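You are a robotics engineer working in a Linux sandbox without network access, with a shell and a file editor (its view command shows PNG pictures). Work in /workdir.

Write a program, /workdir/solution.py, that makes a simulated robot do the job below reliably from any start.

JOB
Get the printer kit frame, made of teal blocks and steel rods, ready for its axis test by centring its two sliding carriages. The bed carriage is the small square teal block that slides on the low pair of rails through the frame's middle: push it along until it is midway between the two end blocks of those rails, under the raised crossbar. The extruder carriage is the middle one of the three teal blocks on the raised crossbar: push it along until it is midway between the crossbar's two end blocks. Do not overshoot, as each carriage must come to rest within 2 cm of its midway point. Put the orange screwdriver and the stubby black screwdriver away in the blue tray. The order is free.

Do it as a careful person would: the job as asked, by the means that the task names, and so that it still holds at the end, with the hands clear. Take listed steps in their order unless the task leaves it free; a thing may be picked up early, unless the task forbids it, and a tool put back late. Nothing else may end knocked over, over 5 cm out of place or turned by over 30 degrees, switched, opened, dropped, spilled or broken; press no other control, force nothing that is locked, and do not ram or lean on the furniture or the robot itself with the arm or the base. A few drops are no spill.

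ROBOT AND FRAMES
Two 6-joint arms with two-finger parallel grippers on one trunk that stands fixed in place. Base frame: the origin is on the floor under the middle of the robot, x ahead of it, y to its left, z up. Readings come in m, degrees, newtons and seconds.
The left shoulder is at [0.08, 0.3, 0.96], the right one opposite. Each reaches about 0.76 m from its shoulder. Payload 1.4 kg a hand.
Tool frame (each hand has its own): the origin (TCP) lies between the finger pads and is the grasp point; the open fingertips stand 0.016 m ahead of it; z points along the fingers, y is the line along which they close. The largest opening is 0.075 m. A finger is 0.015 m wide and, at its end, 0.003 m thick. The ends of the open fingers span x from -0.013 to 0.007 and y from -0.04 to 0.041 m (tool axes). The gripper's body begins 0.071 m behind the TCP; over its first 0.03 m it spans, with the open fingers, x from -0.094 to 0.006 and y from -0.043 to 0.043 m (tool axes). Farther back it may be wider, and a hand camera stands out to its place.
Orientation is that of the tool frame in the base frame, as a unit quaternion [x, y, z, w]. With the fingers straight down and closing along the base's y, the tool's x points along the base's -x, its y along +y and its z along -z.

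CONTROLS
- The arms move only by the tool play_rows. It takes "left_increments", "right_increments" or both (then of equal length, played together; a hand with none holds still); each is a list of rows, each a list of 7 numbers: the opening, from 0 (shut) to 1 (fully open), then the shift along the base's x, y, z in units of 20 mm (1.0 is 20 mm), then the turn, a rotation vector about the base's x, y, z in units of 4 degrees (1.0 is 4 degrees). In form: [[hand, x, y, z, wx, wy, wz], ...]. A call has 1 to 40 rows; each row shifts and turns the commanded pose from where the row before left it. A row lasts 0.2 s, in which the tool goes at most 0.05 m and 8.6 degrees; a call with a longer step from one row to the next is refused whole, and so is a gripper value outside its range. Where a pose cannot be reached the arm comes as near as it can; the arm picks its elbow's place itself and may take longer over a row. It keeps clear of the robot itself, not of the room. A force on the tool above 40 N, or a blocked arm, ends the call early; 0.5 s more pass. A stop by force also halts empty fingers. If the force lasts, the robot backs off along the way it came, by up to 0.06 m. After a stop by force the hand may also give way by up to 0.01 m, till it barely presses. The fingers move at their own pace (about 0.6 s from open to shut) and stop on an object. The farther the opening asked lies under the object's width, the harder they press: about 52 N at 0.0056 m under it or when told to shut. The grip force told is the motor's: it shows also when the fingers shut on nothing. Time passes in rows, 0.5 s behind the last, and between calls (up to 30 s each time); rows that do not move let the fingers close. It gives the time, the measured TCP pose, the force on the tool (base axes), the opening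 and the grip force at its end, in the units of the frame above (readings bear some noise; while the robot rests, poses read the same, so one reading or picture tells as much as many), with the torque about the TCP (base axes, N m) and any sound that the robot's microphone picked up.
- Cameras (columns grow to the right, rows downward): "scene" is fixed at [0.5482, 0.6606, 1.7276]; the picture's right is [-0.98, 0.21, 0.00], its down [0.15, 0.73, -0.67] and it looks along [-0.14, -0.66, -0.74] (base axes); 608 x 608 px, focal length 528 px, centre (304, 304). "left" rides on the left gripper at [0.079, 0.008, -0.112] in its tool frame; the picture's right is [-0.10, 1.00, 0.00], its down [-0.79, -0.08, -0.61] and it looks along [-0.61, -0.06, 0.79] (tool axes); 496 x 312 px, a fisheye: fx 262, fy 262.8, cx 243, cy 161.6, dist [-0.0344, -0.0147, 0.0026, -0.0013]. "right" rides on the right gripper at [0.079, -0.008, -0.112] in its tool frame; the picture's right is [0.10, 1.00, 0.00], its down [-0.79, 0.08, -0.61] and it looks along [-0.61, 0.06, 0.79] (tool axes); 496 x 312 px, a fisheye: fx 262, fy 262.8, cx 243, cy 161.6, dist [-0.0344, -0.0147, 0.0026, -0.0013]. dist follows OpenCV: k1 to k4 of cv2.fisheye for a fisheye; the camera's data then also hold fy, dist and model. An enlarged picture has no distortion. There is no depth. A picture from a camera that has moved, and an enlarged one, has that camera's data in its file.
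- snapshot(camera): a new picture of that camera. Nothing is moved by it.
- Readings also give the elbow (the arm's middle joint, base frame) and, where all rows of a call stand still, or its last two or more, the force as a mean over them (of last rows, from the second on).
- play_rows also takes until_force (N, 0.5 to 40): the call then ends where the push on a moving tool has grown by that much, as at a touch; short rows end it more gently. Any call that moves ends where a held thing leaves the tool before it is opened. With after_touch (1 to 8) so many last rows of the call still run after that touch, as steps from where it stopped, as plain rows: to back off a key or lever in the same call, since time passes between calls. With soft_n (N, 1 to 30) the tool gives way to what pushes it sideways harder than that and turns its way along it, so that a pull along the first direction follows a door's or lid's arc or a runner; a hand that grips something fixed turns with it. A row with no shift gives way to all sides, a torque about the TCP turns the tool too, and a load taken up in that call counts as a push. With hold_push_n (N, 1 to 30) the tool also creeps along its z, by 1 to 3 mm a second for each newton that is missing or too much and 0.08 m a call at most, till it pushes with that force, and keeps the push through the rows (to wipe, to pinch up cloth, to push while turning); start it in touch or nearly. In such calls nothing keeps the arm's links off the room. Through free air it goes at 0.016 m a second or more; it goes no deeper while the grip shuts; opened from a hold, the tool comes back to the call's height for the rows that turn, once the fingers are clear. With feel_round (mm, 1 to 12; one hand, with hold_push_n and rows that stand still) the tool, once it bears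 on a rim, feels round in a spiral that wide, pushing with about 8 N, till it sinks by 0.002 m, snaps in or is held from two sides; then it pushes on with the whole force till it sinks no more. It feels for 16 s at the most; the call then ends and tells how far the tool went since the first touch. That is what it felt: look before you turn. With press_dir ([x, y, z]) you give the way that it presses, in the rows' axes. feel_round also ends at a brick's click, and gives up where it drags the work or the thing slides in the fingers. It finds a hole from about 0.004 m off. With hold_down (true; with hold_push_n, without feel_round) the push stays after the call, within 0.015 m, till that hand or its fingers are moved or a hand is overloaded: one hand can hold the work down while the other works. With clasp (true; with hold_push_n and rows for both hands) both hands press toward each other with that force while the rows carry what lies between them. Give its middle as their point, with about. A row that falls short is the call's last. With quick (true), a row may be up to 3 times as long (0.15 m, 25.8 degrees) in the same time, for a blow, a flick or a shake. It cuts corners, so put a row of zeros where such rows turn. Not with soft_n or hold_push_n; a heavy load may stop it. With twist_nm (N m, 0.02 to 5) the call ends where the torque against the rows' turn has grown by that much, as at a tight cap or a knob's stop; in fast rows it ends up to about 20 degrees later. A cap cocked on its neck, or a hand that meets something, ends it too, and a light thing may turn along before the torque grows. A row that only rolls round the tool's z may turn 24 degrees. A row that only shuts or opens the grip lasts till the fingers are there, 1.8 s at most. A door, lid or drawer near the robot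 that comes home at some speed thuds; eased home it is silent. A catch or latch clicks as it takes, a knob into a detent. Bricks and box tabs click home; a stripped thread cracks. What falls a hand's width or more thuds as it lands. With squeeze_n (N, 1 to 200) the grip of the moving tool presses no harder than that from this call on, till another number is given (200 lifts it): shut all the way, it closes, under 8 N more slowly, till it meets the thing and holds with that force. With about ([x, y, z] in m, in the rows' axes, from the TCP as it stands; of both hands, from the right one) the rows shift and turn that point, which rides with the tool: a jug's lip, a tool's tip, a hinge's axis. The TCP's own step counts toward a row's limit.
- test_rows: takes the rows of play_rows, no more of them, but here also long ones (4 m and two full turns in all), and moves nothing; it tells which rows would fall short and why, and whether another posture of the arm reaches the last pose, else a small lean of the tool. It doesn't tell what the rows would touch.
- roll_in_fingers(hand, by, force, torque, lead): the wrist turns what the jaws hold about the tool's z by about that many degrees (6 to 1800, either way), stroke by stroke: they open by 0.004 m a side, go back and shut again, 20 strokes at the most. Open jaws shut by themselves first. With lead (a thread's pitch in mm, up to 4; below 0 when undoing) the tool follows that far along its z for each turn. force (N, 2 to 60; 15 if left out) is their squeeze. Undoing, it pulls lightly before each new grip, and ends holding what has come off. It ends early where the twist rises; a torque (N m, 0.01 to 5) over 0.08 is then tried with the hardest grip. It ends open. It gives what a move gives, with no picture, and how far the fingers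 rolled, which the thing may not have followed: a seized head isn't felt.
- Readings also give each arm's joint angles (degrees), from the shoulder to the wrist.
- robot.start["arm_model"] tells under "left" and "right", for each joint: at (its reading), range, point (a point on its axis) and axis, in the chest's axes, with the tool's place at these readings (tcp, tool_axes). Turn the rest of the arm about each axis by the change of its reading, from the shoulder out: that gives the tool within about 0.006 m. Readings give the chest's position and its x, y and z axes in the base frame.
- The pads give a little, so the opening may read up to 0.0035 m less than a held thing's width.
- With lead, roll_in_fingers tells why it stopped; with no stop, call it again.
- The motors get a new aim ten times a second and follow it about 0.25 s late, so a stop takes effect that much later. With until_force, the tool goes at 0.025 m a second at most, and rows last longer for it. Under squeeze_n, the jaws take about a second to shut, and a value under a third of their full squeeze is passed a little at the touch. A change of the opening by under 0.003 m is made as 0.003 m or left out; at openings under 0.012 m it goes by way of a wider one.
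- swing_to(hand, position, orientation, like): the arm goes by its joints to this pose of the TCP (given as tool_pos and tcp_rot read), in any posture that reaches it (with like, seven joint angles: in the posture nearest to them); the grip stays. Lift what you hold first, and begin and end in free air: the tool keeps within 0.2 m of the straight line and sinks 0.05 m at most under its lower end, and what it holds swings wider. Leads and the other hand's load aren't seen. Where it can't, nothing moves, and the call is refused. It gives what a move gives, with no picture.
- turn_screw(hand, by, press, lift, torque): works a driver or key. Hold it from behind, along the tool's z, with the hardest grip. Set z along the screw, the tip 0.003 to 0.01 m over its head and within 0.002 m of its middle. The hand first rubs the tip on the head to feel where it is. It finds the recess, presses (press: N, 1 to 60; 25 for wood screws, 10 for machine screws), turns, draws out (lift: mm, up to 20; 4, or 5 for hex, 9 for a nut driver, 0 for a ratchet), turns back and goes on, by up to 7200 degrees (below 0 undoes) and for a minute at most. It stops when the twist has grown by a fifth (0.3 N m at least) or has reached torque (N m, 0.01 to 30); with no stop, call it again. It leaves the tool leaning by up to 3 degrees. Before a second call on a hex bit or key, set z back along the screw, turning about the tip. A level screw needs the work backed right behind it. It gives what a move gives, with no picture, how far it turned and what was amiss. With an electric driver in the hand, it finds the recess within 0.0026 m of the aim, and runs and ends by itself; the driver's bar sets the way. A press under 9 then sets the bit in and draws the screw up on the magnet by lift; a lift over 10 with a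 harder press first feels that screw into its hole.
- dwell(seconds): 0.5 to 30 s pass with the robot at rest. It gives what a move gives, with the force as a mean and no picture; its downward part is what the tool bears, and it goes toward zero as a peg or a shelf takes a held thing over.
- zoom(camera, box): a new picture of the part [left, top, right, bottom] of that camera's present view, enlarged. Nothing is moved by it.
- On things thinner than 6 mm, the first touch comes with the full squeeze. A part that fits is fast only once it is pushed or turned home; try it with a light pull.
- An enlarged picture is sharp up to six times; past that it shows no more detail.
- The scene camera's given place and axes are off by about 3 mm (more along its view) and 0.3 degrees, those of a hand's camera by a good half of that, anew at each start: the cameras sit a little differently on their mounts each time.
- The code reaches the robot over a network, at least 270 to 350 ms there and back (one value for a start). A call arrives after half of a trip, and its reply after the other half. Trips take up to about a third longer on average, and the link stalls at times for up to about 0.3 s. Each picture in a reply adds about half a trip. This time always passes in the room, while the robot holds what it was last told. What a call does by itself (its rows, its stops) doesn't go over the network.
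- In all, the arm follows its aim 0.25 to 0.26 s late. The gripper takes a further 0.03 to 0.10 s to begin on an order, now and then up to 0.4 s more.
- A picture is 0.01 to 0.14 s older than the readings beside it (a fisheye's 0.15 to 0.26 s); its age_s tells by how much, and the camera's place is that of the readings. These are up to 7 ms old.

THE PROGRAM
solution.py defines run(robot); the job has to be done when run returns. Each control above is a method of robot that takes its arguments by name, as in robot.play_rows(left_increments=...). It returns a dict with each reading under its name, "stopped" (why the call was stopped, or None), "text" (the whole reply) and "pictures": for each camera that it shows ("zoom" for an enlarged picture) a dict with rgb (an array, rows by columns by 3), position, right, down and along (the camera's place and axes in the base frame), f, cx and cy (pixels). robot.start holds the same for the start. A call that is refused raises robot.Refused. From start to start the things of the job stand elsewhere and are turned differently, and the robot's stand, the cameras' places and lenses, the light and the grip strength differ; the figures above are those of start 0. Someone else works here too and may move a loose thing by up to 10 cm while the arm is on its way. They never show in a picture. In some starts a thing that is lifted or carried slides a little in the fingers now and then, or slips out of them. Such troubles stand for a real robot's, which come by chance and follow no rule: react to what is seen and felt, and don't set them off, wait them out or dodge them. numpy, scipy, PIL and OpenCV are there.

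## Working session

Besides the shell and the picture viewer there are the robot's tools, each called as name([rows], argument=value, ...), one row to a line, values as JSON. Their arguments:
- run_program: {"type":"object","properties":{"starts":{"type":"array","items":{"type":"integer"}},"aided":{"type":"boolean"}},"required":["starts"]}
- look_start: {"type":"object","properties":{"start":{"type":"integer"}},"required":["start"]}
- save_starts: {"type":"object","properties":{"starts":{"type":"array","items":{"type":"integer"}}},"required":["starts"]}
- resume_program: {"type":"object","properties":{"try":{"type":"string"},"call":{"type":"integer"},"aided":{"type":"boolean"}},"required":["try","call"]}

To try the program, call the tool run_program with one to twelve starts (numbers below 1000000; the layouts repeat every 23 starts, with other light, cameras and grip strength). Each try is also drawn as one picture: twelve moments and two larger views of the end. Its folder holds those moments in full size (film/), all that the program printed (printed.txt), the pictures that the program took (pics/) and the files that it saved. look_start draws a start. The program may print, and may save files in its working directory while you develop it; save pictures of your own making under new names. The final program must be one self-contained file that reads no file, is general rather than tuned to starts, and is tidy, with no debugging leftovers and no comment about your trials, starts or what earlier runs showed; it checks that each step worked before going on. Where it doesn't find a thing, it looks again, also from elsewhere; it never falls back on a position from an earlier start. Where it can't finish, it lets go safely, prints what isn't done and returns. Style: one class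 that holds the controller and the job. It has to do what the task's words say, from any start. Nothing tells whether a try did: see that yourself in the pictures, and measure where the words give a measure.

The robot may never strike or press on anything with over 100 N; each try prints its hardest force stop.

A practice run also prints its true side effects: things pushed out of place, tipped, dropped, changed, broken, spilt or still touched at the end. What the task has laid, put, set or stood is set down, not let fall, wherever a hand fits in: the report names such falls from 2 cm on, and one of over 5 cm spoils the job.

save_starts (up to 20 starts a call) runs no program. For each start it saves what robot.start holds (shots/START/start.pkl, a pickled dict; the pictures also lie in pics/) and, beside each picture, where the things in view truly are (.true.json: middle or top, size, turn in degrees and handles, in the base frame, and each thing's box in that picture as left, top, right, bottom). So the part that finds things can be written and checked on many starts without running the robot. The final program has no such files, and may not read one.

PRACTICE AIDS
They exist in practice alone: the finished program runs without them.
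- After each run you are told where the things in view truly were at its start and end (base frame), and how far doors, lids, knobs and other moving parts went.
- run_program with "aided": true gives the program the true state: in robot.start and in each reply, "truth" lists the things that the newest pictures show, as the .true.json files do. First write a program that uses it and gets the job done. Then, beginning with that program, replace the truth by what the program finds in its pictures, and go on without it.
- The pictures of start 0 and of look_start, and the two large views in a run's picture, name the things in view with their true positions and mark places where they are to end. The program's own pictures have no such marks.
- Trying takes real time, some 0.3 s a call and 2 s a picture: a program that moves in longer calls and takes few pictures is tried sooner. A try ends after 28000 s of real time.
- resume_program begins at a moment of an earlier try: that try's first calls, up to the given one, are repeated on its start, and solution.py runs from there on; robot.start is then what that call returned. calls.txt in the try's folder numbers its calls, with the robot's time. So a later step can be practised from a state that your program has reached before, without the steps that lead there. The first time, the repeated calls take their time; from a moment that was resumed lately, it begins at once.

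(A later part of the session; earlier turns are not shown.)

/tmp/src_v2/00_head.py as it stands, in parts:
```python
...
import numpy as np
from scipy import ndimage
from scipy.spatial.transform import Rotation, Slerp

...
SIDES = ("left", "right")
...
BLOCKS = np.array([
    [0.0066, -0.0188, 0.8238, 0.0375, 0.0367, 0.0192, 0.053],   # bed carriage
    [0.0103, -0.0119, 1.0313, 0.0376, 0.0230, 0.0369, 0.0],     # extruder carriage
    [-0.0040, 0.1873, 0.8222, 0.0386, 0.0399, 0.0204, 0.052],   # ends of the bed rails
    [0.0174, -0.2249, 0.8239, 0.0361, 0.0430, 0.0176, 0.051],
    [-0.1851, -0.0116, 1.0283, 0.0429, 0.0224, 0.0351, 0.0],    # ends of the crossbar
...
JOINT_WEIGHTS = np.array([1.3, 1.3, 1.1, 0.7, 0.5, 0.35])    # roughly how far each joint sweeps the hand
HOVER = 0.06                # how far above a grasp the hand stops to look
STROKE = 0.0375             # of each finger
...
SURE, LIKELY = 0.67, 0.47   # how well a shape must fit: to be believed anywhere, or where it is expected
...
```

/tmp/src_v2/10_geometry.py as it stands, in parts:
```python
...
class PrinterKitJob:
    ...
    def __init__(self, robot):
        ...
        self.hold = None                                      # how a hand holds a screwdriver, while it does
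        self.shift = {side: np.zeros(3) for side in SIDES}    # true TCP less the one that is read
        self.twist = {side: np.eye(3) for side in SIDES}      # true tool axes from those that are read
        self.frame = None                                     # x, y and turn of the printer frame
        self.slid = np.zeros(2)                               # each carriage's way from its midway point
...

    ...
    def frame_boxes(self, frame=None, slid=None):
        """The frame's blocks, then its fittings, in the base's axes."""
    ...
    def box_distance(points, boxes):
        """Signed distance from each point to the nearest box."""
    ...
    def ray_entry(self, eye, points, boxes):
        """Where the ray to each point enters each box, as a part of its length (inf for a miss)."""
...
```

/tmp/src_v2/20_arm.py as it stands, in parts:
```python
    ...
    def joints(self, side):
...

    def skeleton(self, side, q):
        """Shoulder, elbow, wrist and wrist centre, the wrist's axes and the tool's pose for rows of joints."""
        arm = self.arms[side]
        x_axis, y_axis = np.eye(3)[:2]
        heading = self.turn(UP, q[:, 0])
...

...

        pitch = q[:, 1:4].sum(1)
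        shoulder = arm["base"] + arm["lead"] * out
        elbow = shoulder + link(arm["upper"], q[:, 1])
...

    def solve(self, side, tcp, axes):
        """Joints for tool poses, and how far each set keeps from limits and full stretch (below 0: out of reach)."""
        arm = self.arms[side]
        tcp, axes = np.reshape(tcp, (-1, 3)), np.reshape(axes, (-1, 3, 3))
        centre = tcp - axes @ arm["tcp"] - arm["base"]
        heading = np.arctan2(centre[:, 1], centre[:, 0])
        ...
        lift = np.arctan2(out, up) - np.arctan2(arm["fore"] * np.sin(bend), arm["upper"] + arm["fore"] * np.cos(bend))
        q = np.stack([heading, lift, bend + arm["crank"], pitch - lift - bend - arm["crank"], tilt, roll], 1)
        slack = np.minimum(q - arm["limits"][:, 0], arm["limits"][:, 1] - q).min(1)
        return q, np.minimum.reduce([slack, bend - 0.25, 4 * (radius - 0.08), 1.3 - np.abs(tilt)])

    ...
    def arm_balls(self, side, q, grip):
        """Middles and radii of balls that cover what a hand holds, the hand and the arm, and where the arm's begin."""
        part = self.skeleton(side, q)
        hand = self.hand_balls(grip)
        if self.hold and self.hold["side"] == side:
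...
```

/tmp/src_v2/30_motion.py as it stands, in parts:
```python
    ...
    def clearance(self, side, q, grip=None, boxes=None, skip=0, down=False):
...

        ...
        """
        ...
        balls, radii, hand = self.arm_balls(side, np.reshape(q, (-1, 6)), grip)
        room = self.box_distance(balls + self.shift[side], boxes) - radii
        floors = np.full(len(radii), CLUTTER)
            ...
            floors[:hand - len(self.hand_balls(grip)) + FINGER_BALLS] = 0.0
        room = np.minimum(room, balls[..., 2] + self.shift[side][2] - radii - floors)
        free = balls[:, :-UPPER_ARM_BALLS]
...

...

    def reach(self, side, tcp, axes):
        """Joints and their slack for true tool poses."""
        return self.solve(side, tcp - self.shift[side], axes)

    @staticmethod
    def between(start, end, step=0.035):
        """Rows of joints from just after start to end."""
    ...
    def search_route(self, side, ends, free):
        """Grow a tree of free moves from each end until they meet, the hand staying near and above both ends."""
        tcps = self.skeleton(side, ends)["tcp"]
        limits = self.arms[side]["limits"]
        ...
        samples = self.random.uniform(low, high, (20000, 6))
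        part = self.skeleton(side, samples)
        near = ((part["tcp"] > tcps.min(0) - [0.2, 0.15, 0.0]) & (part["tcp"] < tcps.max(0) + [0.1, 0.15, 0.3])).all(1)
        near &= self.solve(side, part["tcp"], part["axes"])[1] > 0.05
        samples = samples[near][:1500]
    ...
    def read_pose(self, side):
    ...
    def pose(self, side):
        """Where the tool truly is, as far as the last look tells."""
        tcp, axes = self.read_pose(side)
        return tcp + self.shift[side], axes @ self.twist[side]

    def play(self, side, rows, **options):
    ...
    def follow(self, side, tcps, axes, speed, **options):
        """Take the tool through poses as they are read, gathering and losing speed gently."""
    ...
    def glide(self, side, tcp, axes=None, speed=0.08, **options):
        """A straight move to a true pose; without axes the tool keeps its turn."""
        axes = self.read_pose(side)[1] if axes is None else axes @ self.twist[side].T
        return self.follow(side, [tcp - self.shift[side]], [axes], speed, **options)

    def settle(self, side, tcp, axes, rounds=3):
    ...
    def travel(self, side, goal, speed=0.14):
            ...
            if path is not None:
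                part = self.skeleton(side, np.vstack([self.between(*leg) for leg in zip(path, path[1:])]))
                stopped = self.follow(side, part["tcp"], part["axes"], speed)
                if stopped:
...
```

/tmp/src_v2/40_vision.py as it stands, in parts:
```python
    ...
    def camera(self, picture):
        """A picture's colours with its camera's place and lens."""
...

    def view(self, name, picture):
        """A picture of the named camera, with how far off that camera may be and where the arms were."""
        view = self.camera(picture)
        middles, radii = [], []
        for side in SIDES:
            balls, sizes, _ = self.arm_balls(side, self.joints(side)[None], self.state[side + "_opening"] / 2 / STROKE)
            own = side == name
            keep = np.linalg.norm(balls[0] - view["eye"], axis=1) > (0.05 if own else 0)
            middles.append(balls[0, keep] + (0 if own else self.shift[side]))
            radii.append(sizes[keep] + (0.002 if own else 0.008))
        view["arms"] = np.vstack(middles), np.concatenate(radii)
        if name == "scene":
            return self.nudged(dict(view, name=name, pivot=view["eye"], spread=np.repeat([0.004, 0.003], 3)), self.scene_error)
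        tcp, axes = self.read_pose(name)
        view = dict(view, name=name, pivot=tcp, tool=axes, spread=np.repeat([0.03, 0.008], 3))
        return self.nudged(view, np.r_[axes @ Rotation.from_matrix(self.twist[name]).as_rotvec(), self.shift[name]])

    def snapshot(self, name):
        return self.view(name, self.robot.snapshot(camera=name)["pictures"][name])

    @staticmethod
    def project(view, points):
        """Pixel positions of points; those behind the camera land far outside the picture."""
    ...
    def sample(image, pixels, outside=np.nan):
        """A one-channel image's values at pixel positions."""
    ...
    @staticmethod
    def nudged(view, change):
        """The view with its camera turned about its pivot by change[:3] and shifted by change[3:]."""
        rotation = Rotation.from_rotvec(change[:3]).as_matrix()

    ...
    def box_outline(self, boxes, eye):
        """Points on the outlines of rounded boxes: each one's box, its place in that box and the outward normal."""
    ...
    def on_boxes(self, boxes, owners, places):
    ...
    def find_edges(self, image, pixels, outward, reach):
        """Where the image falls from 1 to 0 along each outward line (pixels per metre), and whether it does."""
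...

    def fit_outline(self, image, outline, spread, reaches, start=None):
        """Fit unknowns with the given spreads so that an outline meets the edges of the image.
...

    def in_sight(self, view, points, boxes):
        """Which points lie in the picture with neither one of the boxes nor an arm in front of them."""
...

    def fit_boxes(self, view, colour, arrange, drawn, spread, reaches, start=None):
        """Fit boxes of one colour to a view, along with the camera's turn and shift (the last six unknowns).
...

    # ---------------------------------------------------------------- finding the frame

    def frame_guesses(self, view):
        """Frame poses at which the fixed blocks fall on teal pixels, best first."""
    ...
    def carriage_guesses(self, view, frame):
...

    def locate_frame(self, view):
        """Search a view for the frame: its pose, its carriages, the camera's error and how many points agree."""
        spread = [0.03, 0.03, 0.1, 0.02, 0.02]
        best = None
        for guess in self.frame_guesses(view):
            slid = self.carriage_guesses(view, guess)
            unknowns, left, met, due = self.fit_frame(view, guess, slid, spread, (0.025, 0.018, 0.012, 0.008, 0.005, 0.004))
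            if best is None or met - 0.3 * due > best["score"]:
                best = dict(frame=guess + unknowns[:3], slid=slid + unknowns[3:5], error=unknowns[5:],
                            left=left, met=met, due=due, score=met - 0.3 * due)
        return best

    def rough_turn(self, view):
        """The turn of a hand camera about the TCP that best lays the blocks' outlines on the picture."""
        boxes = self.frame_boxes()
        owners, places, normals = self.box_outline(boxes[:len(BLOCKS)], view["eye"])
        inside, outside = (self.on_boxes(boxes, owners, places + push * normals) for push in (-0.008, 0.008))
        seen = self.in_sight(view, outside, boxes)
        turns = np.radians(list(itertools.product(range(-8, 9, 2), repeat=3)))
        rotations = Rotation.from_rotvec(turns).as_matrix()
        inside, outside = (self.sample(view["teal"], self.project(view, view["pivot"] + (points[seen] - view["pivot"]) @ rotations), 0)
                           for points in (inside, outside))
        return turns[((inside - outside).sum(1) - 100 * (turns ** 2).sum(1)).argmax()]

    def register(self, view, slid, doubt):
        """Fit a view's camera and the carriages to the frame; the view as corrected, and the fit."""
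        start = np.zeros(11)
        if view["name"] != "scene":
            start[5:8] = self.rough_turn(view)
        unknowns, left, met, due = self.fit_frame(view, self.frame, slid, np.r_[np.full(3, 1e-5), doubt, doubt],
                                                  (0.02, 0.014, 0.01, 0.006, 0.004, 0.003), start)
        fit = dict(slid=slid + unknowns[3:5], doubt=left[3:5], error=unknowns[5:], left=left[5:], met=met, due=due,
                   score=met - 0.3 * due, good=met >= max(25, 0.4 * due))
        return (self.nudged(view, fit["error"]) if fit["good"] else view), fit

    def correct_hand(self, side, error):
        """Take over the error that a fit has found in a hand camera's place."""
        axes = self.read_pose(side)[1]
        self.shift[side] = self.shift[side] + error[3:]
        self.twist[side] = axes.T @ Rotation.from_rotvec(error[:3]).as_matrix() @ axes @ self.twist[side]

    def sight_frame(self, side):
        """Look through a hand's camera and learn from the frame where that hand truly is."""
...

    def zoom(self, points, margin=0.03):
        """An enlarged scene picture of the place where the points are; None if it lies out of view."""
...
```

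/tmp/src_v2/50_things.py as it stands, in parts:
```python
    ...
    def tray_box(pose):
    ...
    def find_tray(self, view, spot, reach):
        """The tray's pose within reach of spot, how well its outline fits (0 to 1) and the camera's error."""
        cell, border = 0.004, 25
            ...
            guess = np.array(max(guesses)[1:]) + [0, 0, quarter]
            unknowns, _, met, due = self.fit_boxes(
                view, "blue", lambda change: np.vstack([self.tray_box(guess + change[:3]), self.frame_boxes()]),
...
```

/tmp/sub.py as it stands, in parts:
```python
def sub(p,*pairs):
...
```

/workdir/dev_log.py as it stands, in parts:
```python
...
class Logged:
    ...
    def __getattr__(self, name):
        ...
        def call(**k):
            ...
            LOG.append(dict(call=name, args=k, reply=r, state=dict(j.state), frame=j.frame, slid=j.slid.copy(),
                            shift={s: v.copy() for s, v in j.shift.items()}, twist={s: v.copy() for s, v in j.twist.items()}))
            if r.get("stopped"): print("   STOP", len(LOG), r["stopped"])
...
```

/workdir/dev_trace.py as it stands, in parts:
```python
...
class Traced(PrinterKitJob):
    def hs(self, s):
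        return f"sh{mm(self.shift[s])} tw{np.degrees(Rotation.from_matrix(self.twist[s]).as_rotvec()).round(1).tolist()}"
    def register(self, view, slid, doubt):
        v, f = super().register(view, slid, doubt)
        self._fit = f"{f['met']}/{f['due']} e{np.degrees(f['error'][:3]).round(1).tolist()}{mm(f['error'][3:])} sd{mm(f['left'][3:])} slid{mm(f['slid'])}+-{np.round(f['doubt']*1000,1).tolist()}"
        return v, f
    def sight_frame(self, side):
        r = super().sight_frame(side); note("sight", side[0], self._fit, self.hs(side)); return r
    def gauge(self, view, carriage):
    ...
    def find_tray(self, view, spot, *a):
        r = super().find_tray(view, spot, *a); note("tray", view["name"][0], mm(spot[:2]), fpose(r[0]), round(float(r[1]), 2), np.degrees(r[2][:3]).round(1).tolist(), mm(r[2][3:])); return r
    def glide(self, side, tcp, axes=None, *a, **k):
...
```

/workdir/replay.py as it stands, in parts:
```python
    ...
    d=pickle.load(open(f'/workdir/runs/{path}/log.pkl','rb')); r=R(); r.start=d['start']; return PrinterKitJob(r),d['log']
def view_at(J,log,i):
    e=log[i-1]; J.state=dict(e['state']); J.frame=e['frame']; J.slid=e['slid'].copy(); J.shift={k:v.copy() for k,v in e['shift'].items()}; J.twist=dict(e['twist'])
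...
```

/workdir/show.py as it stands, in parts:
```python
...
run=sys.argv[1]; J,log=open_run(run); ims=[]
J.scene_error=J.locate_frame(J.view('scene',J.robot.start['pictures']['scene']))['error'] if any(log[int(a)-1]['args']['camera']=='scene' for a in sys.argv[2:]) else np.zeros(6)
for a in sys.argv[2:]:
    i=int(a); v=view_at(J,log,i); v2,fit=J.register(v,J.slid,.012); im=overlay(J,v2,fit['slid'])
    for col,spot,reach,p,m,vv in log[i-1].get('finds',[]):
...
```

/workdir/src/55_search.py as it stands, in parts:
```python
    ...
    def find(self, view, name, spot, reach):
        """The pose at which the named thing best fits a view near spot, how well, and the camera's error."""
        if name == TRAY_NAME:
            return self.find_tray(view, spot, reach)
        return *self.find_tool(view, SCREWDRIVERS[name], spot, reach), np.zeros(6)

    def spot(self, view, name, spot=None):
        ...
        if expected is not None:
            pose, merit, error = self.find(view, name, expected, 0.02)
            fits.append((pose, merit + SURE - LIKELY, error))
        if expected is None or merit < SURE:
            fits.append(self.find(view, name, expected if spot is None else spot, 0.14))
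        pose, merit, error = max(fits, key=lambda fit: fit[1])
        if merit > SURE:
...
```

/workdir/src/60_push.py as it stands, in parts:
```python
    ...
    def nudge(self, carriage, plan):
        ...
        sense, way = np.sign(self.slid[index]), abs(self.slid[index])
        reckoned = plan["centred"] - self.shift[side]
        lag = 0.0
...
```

```bash
cd /workdir; python - <<'E'
import sys; sys.path.insert(0,'/tmp')
from sub import *
sub('src/00_head.py',
 ('from scipy import ndimage\n','from scipy import linalg, ndimage\n'),
 ('HOVER = 0.06 ','''# An arm's bias is what its six joints' readings and its base's place are off by: how much that may be at
# first, and how much it may change from one look or posture to the next.
BIAS_DOUBT = np.diag([0.008, 0.008, 0.010, 0.045, 0.020, 0.035, 0.008, 0.005, 0.005]) ** 2
BIAS_DRIFT = np.diag([0.002, 0.002, 0.002, 0.005, 0.005, 0.005, 0.0015, 0.0015, 0.0015]) ** 2
SCENE_DOUBT = np.diag([0.004, 0.004, 0.004, 0.003, 0.003, 0.003]) ** 2    # of the scene camera's turn and place
HOVER = 0.06 '''))
between('src/10_geometry.py','        self.shift = {','        self.frame = None','''        self.bias = {side: np.zeros(9) for side in SIDES}
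        self.bias_doubt = {side: BIAS_DOUBT for side in SIDES}
''')
sub('src/20_arm.py',
 ('''    def skeleton(self, side, q):
        """Shoulder, elbow, wrist and wrist centre, the wrist's axes and the tool's pose for rows of joints."""
        arm = self.arms[side]
''','''    def skeleton(self, side, q, bias):
        """Shoulder, elbow, wrist and wrist centre, the wrist's axes and the tool's pose for rows of joints."""
        arm, q = self.arms[side], q + bias[..., :6]
'''),
 ('shoulder = arm["base"] + arm["lead"] * out','shoulder = arm["base"] + bias[..., 6:] + arm["lead"] * out'),
 ('''    def solve(self, side, tcp, axes):
        """Joints for tool poses, and how far each set keeps from limits and full stretch (below 0: out of reach)."""
        arm = self.arms[side]
''','''    def bias_effect(self, side):
        """How the tool's turn and place change with each part of an arm's bias."""
        part = self.skeleton(side, self.joints(side), self.bias[side] + 1e-4 * np.eye(10, 9, -1))
        turns = Rotation.from_matrix(part["axes"][1:] @ part["axes"][0].T).as_rotvec()
        return np.c_[turns, part["tcp"][1:] - part["tcp"][0]].T / 1e-4

    def reach(self, side, tcp, axes):
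        """Joints for true tool poses, and how far each set keeps from limits and full stretch (below 0: too far)."""
        arm, bias = self.arms[side], self.bias[side]
'''),
 ('centre = tcp - axes @ arm["tcp"] - arm["base"]','centre = tcp - axes @ arm["tcp"] - arm["base"] - bias[6:]'),
 ('''q = np.stack([heading, lift, bend + arm["crank"], pitch - lift - bend - arm["crank"], tilt, roll], 1)
''','''q = np.stack([heading, lift, bend + arm["crank"], pitch - lift - bend - arm["crank"], tilt, roll], 1) - bias[:6]
'''),
 ('return q, np.minimum.reduce([slack, bend - 0.25, 4 * (radius - 0.08), 1.3 - np.abs(tilt)])',
  'return q, np.minimum.reduce([slack, bend - 0.25, 4 * (radius - 0.08), 1.3 - np.abs(q[:, 4])])'),
 ('        part = self.skeleton(side, q)\n','        part = self.skeleton(side, q, self.bias[side])\n'))
sub('src/30_motion.py',
 ('self.box_distance(balls + self.shift[side], boxes)','self.box_distance(balls, boxes)'),
 ('balls[..., 2] + self.shift[side][2] - radii','balls[..., 2] - radii'),
 ('''    def reach(self, side, tcp, axes):
        """Joints and their slack for true tool poses."""
        return self.solve(side, tcp - self.shift[side], axes)

''',''),
 ('tcps = self.skeleton(side, ends)["tcp"]','tcps = self.skeleton(side, ends, self.bias[side])["tcp"]'),
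 ('part = self.skeleton(side, samples)','part = self.skeleton(side, samples, self.bias[side])'),
 ('near &= self.solve(side','near &= self.reach(side'),
 ('''        """Where the tool truly is, as far as the last look tells."""
        tcp, axes = self.read_pose(side)
        return tcp + self.shift[side], axes @ self.twist[side]
''','''        """Where the tool truly is, as far as the looks so far tell."""
        tcp, axes = self.read_pose(side)
        part = self.skeleton(side, self.joints(side), np.outer([0, 1], self.bias[side]))
        return tcp + part["tcp"][1] - part["tcp"][0], axes @ part["axes"][0].T @ part["axes"][1]
'''),
 ('''        axes = self.read_pose(side)[1] if axes is None else axes @ self.twist[side].T
        return self.follow(side, [tcp - self.shift[side]], [axes], speed, **options)
''','''        (read_tcp, read_axes), (true_tcp, true_axes) = self.read_pose(side), self.pose(side)
        axes = read_axes if axes is None else axes @ true_axes.T @ read_axes
        return self.follow(side, [tcp - true_tcp + read_tcp], [axes], speed, **options)
'''),
 ('''                part = self.skeleton(side, np.vstack([self.between(*leg) for leg in zip(path, path[1:])]))
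''','''                part = self.skeleton(side, np.vstack([self.between(*leg) for leg in zip(path, path[1:])]), np.zeros(9))
                self.bias_doubt[side] = self.bias_doubt[side] + BIAS_DRIFT
'''))
between('src/40_vision.py','    def view(self, name','    def snapshot(','''    def view(self, name, picture):
        """A picture of the named camera, taken from where that truly is, and where the arms were.

        effect gives the camera's turn and shift for each error that it may still have; doubt is their covariance.
        """
        view = dict(self.camera(picture), name=name, effect=np.eye(6), arms=(np.zeros((0, 3)), []))
        if name == "scene":
            view = self.nudged(dict(view, pivot=view["eye"], doubt=SCENE_DOUBT), self.scene_error)
        else:
            (tcp, axes), (true_tcp, true_axes) = self.read_pose(name), self.pose(name)
            error = np.r_[Rotation.from_matrix(true_axes @ axes.T).as_rotvec(), true_tcp - tcp]
            view = dict(self.nudged(dict(view, pivot=tcp), error), effect=self.bias_effect(name), doubt=self.bias_doubt[name])
        middles, radii = [], []
        for side in SIDES:
            balls, sizes, _ = self.arm_balls(side, self.joints(side)[None], self.state[side + "_opening"] / 2 / STROKE)
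            keep = np.linalg.norm(balls[0] - view["eye"], axis=1) > 0.05
            middles.append(balls[0, keep])
            radii.append(sizes[keep] + (0.002 if side == name else 0.008))
        return dict(view, arms=(np.vstack(middles), np.concatenate(radii)))

''')
sub('src/40_vision.py',
 ('''    def nudged(view, change):
        """The view with its camera turned about its pivot by change[:3] and shifted by change[3:]."""
''','''    def nudged(view, error):
        """The view with its camera turned about its pivot and shifted as an error would have it."""
        change = view["effect"] @ error
'''))
between('src/40_vision.py','    def fit_outline(','    def in_sight(','''    def fit_outline(self, image, outline, doubt, reaches, unknowns):
        """Fit unknowns, which are 0 but for the given covariance, so that an outline meets the edges of the image.

        outline(unknowns) picks the points in sight and returns a function that gives their pixels
        for any unknowns, pushed outward by a given length.  The result holds the unknowns, their
        remaining covariance, the number of points that met an edge and the number that should have.
        """
        normal = prior = np.linalg.inv(doubt)
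        for reach in reaches:
            draw = outline(unknowns)
            pixels = draw(unknowns, 0.0)
            if len(pixels) < 8:
                return unknowns, doubt, 0, len(pixels)
            outward = (draw(unknowns, 0.001) - pixels) * 1000
            edges, found = self.find_edges(image, pixels, outward, reach)
            across = outward / (outward ** 2).sum(1, keepdims=True)
            slopes = np.stack([((draw(unknowns + step, 0.0) - pixels) * across).sum(1) / 1e-4
                               for step in np.eye(len(doubt)) * 1e-4], 1)
            gaps, change = ((edges - pixels) * across).sum(1), np.zeros(len(doubt))
            noise = max(0.0015, reach / 4)
            for _ in range(6):
                weights = found / (1 + ((gaps - slopes @ change) / noise) ** 2) ** 2 / (2 * noise) ** 2
                normal = slopes.T @ (slopes * weights[:, None]) + prior
                change = np.linalg.solve(normal, slopes.T @ (weights * gaps) - prior @ unknowns)
            unknowns = unknowns + change
        return unknowns, np.linalg.inv(normal), (found & (np.abs(gaps - slopes @ change) < 0.002)).sum(), len(pixels)

''')
between('src/40_vision.py','    def fit_boxes(','    # ---------------------------------------------------------------- finding the frame','''    def fit_boxes(self, view, colour, arrange, drawn, spread, reaches, error=0.0):
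        """Fit a change, with the given spreads, of boxes of one colour to a view, along with the camera's error.

        arrange(change) gives all boxes: the first drawn ones have the colour, the others only hide things.
        """
        count = len(spread)

        def outline(unknowns):
            moved, boxes = self.nudged(view, unknowns[count:]), arrange(unknowns[:count])
            owners, places, normals = self.box_outline(boxes[:drawn], moved["eye"])
            points = self.on_boxes(boxes, owners, places + 0.003 * normals)
            keep = self.in_sight(moved, points, boxes)
            keep &= np.isinf(self.ray_entry(moved["eye"], points, boxes[:drawn])).all(1)

            def draw(trial, push):
                on_edges = self.on_boxes(arrange(trial[:count]), owners[keep], (places + push * normals)[keep])
                return self.project(self.nudged(view, trial[count:]), on_edges)
            return draw

        doubt = linalg.block_diag(np.diag(spread) ** 2, view["doubt"])
        start = np.r_[np.zeros(count), error + np.zeros(len(view["doubt"]))]
        unknowns, doubt, met, due = self.fit_outline(view[colour], outline, doubt, reaches, start)
        return dict(change=unknowns[:count], spread=np.sqrt(np.diag(doubt))[:count], error=unknowns[count:],
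                    doubt=doubt[count:, count:], met=met, due=due, score=met - 0.3 * due, good=met >= max(20, 0.5 * due))

    def fit_frame(self, view, frame, slid, spread, reaches, error=0.0):
        """Fit the teal blocks to a view.  The spreads are those of the frame's pose (3) and of the carriages (2)."""
        fit = self.fit_boxes(view, "teal", lambda change: self.frame_boxes(frame + change[:3], slid + change[3:]),
                             len(BLOCKS), spread, reaches, error)
        return dict(fit, frame=frame + fit["change"][:3], slid=slid + fit["change"][3:])

''')
between('src/40_vision.py','    def locate_frame(','    def zoom(','''    def locate_frame(self, view):
        """Search a view for the frame; its best fit, or None."""
        fits = [self.fit_frame(view, guess, self.carriage_guesses(view, guess), [0.03, 0.03, 0.1, 0.02, 0.02],
                               (0.025, 0.018, 0.012, 0.008, 0.005, 0.004)) for guess in self.frame_guesses(view)]
        return max(fits, key=lambda fit: fit["score"], default=None)

    def rough_errors(self, view):
        """The two errors of a hand camera, bred from random ones, that best lay the blocks on the teal pixels."""
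        boxes = self.frame_boxes()
        owners, places, normals = self.box_outline(boxes[:len(BLOCKS)], view["eye"])
        inside, outside = (self.on_boxes(boxes, owners, places + push * normals) for push in (-0.008, 0.008))
        seen = np.flatnonzero(self.in_sight(view, outside, boxes))[::2]
        root = np.linalg.cholesky(view["doubt"])
        best = np.zeros((1, len(root)))
        for brood, size in ((2500, 1.2), (25, 0.5), (25, 0.3), (25, 0.2)):
            draws = np.vstack([best, best.repeat(brood, 0) + size * self.random.normal(size=(brood * len(best), len(root)))])
            changes = draws @ (view["effect"] @ root).T
            rotations = Rotation.from_rotvec(changes[:, :3]).as_matrix()
            within, beyond = (self.sample(view["teal"], self.project(
                view, view["pivot"] + (points[seen] - view["pivot"] - changes[:, None, 3:]) @ rotations), 0)
                for points in (inside, outside))
            best = draws[np.argsort((beyond - within).sum(1) + 0.003 * len(seen) * (draws ** 2).sum(1))[:30]]
        return best[:2] @ root.T

    def register(self, view, slid, play):
        """Fit a view's camera and the carriages to the frame, with a wide search where a near one is not enough."""
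        spread, reaches = [1e-5, 1e-5, 1e-5, play, play], (0.02, 0.014, 0.01, 0.006, 0.004, 0.003)
        fit = self.fit_frame(view, self.frame, slid, spread, reaches)
        if view["name"] != "scene" and fit["met"] < 0.75 * fit["due"]:
            wide = dict(view, doubt=view["doubt"] + BIAS_DOUBT + 4 * BIAS_DRIFT)
            for error in self.rough_errors(wide):
                rival = self.fit_frame(wide, self.frame, slid, spread, reaches[1:], error)
                fit = rival if rival["score"] > fit["score"] + 4 else fit
        return fit

    def take_over(self, view, fit):
        """Learn an arm's bias from a good fit to the view of its camera, and correct that view."""
        if fit["good"] and view["name"] != "scene":
            self.bias[view["name"]] = self.bias[view["name"]] + fit["error"]
            self.bias_doubt[view["name"]] = fit["doubt"] + BIAS_DRIFT
            view.update(self.nudged(view, fit["error"]), doubt=fit["doubt"])

    def sight_frame(self, side):
        """Look through a hand's camera and learn from the frame where that hand truly is."""
        view = self.snapshot(side)
        self.take_over(view, self.register(view, self.slid, 0.004))
        return view

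    def gauge(self, view, carriage):
        """Measure a carriage's way from its midway point; returns whether the view shows it well enough."""
        index = carriage["index"]
        fit = self.register(view, self.slid, 0.012)
        guess = self.carriage_guesses(self.nudged(view, fit["error"] * fit["good"]), self.frame)[index]
        if abs(guess - fit["slid"][index]) > 0.006:
            rival = self.register(view, np.where(np.arange(2) == index, guess, self.slid), 0.012)
            fit = rival if rival["score"] > fit["score"] + 2 else fit
        if not fit["good"] or fit["spread"][3 + index] > 0.004:
            return False
        self.take_over(view, fit)
        self.slid[index] = fit["slid"][index]
        return True

''')
between('src/50_things.py','            unknowns, _, met, due = self.fit_boxes(',None,'''            fit = self.fit_boxes(
                view, "blue", lambda change: np.vstack([self.tray_box(guess + change), self.frame_boxes()]),
                1, [0.03, 0.03, 0.3], (0.02, 0.014, 0.01, 0.006, 0.004, 0.003))
            fits.append((guess + fit["change"], fit["met"] / (0.75 * fit["due"] + 18), fit))
        return max(fits, key=lambda fit: fit[1])
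''')
sub('src/50_things.py',("how well its outline fits (0 to 1) and the camera's error.","how well its outline fits (0 to 1) and that fit."))
sub('src/55_search.py',
 ("how well, and the camera's error.","how well, and the tray's fit."),
 ('spot, reach), np.zeros(6)','spot, reach), None'),
 ('''            pose, merit, error = self.find(view, name, expected, 0.02)
            fits.append((pose, merit + SURE - LIKELY, error))''','''            pose, merit, fit = self.find(view, name, expected, 0.02)
            fits.append((pose, merit + SURE - LIKELY, fit))'''),
 ('pose, merit, error = max(fits, key=lambda fit: fit[1])','pose, merit, fit = max(fits, key=lambda found: found[1])'),
 ('''            if view["name"] != "scene":
                self.correct_hand(view["name"], error)
                view.update(self.nudged(view, error))
''','''            if fit:
                self.take_over(view, fit)
'''))
sub('src/60_push.py',('reckoned = plan["centred"] - self.shift[side]','reckoned = plan["centred"] - self.pose(side)[0] + self.read_pose(side)[0]'))
sub('dev_log.py',('shift={s: v.copy() for s, v in j.shift.items()}, twist={s: v.copy() for s, v in j.twist.items()}','bias=dict(j.bias), bias_doubt=dict(j.bias_doubt), hold=j.hold, poses=dict(j.poses), grip=dict(j.grip), scene_error=j.scene_error'))
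between('dev_trace.py','    def hs(self','    def sight_frame','''    def hs(self, s):
        (a, A), (b, B) = self.read_pose(s), self.pose(s)
        return f"sh{mm(b - a)} tw{np.degrees(Rotation.from_matrix(A.T @ B).as_rotvec()).round(1).tolist()}"
    def register(self, view, slid, doubt):
        f = super().register(view, slid, doubt); e = view["effect"] @ f["error"]; sd = np.sqrt(np.diag(view["effect"] @ f["doubt"] @ view["effect"].T))
        self._fit = f"{f['met']}/{f['due']} d{np.degrees(np.linalg.norm(e[:3])):.1f}{mm(e[3:])} sd{mm(sd[3:])} slid{mm(f['slid'])}+-{np.round(f['spread'][3:]*1000,1).tolist()}"
        return f
''')
sub('dev_trace.py',("round(float(r[1]), 2), np.degrees(r[2][:3]).round(1).tolist(), mm(r[2][3:]))","round(float(r[1]), 2), mm((view['effect'] @ r[2]['error'])[3:]))"))
between('replay.py','def view_at','def bgr','''def view_at(J,log,i,keep=False):
    e=log[i-1]; J.state=dict(e['state']); J.frame=e['frame']; J.slid=e['slid'].copy()
    if 'bias' in e and not keep: J.bias=dict(e['bias']); J.bias_doubt=dict(e['bias_doubt']); J.hold=e['hold']; J.poses=dict(e['poses']); J.grip=dict(e['grip']); J.scene_error=e['scene_error']
    (k,p),=e['reply']['pictures'].items()
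    return J.view(e['args']['camera'],p)
''')
between('show.py','J.scene_error=','for a in sys.argv[2:]:\n','')
sub('show.py',('v2,fit=J.register(v,J.slid,.012);','fit=J.register(v,J.slid,.012); v2=J.nudged(v,fit["error"]*fit["good"]);'))
E
./build.sh dev_log.py dev_trace.py
cat > seq.py <<'E'
# replay the hand pictures of a run in order with the bias filter, against the gold fits
from replay import *
import glob
tot=[]
for run in sys.argv[1:]:
    J,log=open_run(run); G={r['i']:r for r in pickle.load(open(f'/tmp/gold_{run}.pkl','rb'))}; last={}
    for i,g in G.items():
        side=g['side']; view_at(J,log,i,True)
        if side in last and np.abs(last[side]-J.joints(side)).max()>.3: J.bias_doubt[side]=J.bias_doubt[side]+BIAS_DRIFT
        first=side not in last; last[side]=J.joints(side); v=view_at(J,log,i,True)
        def err():
            (a,A),(b,B)=J.read_pose(side),J.pose(side); e=np.r_[Rotation.from_matrix(B@A.T).as_rotvec(),b-a]-g['error']; return np.degrees(np.linalg.norm(e[:3])),1000*np.linalg.norm(e[3:])
        p=err(); t=time.time(); f=J.register(v,J.slid,.004); J.take_over(v,f); a=err()
        tot.append((first,*p,*a,f['score']-g['score'],f['good'],g['met']>max(40,.55*g['due'])))
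        if len(sys.argv)==2 or f['score']<g['score']-8 or (a[1]>10): print(run,i,side[0],'pred %.1f %.0f after %.1f %.0f'%(*p,*a),f['met'],f['due'],'gold',g['met'],g['due'],(g['left'][3:]*1000).round(),'%.1f'%(time.time()-t))
T=np.array(tot); k=(T[:,0]==0)&(T[:,7]>0); print(len(T),'good',T[:,6].mean(),'pct50/95',np.percentile(T[k,1:6],[50,95],axis=0).round(1).tolist())
E
python seq.py 012_start37; python seq.py $(ls /tmp/gold_* | sed 's/.*gold_//; s/.pkl//')
```

```text
012_start37 7 r pred 8.3 15 after 0.2 2 194 235 gold 195 235 [1. 1. 1.] 0.4
012_start37 11 r pred 0.3 2 after 0.2 1 149 187 gold 148 186 [1. 1. 1.] 0.1
012_start37 34 r pred 0.6 7 after 0.1 1 112 146 gold 116 147 [1. 1. 1.] 0.1
012_start37 36 r pred 0.2 1 after 0.2 1 86 120 gold 84 119 [1. 1. 2.] 0.3
012_start37 58 r pred 0.5 4 after 0.2 1 173 199 gold 174 199 [1. 1. 1.] 0.1
012_start37 62 r pred 0.3 3 after 0.3 1 142 161 gold 143 163 [1. 1. 1.] 0.1
012_start37 85 r pred 1.1 8 after 0.7 4 80 145 gold 80 151 [2. 1. 2.] 0.4
012_start37 87 r pred 0.8 3 after 0.5 1 66 108 gold 69 108 [2. 2. 2.] 0.3
012_start37 90 r pred 1.2 2 after 0.9 2 105 152 gold 105 152 [2. 1. 2.] 0.4
012_start37 93 r pred 0.3 4 after 0.3 1 101 153 gold 101 154 [1. 1. 2.] 0.4
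012_start37 96 r pred 1.3 2 after 1.2 1 105 148 gold 102 151 [1. 1. 2.] 0.4
012_start37 99 r pred 0.3 1 after 0.1 0 92 140 gold 94 140 [2. 1. 2.] 0.4
012_start37 102 r pred 0.7 3 after 0.2 1 70 114 gold 70 114 [2. 1. 2.] 0.3
13 good 1.0 pct50/95 [[0.5, 2.6, 0.2, 1.0, 0.0], [1.3, 5.3, 1.0, 1.6, 2.8]]
010_start34 64 r pred 0.2 6 after 0.5 1 102 132 gold 110 132 [1. 1. 2.] 0.1
010_start34 181 r pred 2.8 21 after 2.7 20 27 27 gold 28 28 [11. 14. 14.] 0.1
010_start34 198 r pred 10.4 13 after 10.4 12 33 59 gold 20 51 [10. 11. 12.] 0.3
010_start34 204 r pred 3.2 22 after 3.2 22 14 30 gold 13 29 [10. 10. 11.] 0.3
010_start39 33 r pred 0.8 5 after 0.6 3 129 147 gold 138 147 [1. 1. 1.] 0.1
010_start39 117 r pred 2.0 10 after 2.0 10 14 15 gold 15 17 [ 4. 13. 14.] 0.1
010_start44 35 r pred 2.5 11 after 2.5 11 69 95 gold 59 84 [6. 2. 2.] 0.3
011_start34 116 r pred 4.4 20 after 4.4 20 16 27 gold 12 27 [13. 12. 13.] 0.3
011_start34 118 r pred 4.9 22 after 4.9 22 6 21 gold 8 21 [13. 12. 13.] 0.3
011_start34 123 r pred 5.8 22 after 5.8 22 2 18 gold 4 16 [14. 12. 12.] 0.3
011_start34 127 r pred 5.3 21 after 5.3 21 7 19 gold 9 19 [13. 12. 12.] 0.3
011_start34 130 r pred 5.6 23 after 5.6 23 5 19 gold 7 17 [13. 12. 13.] 0.3
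011_start34 140 r pred 7.8 20 after 7.8 20 0 14 gold 0 0 [15. 15. 15.] 0.2
011_start42 80 l pred 2.5 12 after 2.4 11 107 176 gold 104 178 [3. 2. 2.] 0.4
011_start42 259 l pred 2.6 19 after 2.3 17 37 60 gold 39 80 [6. 3. 4.] 0.3
011_start42 285 l pred 2.4 18 after 2.4 18 35 73 gold 33 70 [6. 3. 4.] 0.3
011_start43 78 l pred 1.2 7 after 0.5 7 64 85 gold 73 85 [3. 2. 3.] 0.1
011_start43 80 l pred 1.6 15 after 1.5 15 41 47 gold 43 47 [ 7.  7. 13.] 0.1
011_start43 89 l pred 1.2 17 after 1.2 17 34 50 gold 48 49 [6. 5. 8.] 0.3
011_start43 118 r pred 1.5 11 after 1.5 11 16 19 gold 16 17 [13. 14. 14.] 0.3
012_start30 106 r pred 3.7 4 after 3.7 4 0 13 gold 12 16 [13. 13. 12.] 0.3
012_start33 76 r pred 4.3 11 after 5.1 17 38 56 gold 33 53 [12. 10.  5.] 0.3
012_start33 115 r pred 1.8 13 after 0.8 7 49 72 gold 59 73 [5. 7. 2.] 0.3
012_start33 125 r pred 2.6 13 after 2.5 14 29 43 gold 32 50 [10. 13.  6.] 0.3
012_start42 161 l pred 1.4 15 after 1.5 11 29 48 gold 37 58 [6. 5. 4.] 0.3
012_start45 70 l pred 1.9 13 after 1.9 13 68 125 gold 66 121 [3. 1. 2.] 0.4
012_start45 81 l pred 0.7 16 after 0.9 15 99 161 gold 107 172 [3. 2. 2.] 0.4
356 good 0.9101123595505618 pct50/95 [[0.7, 2.9, 0.4, 1.4, -1.0], [1.7, 8.7, 1.6, 5.5, 4.2]]
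```

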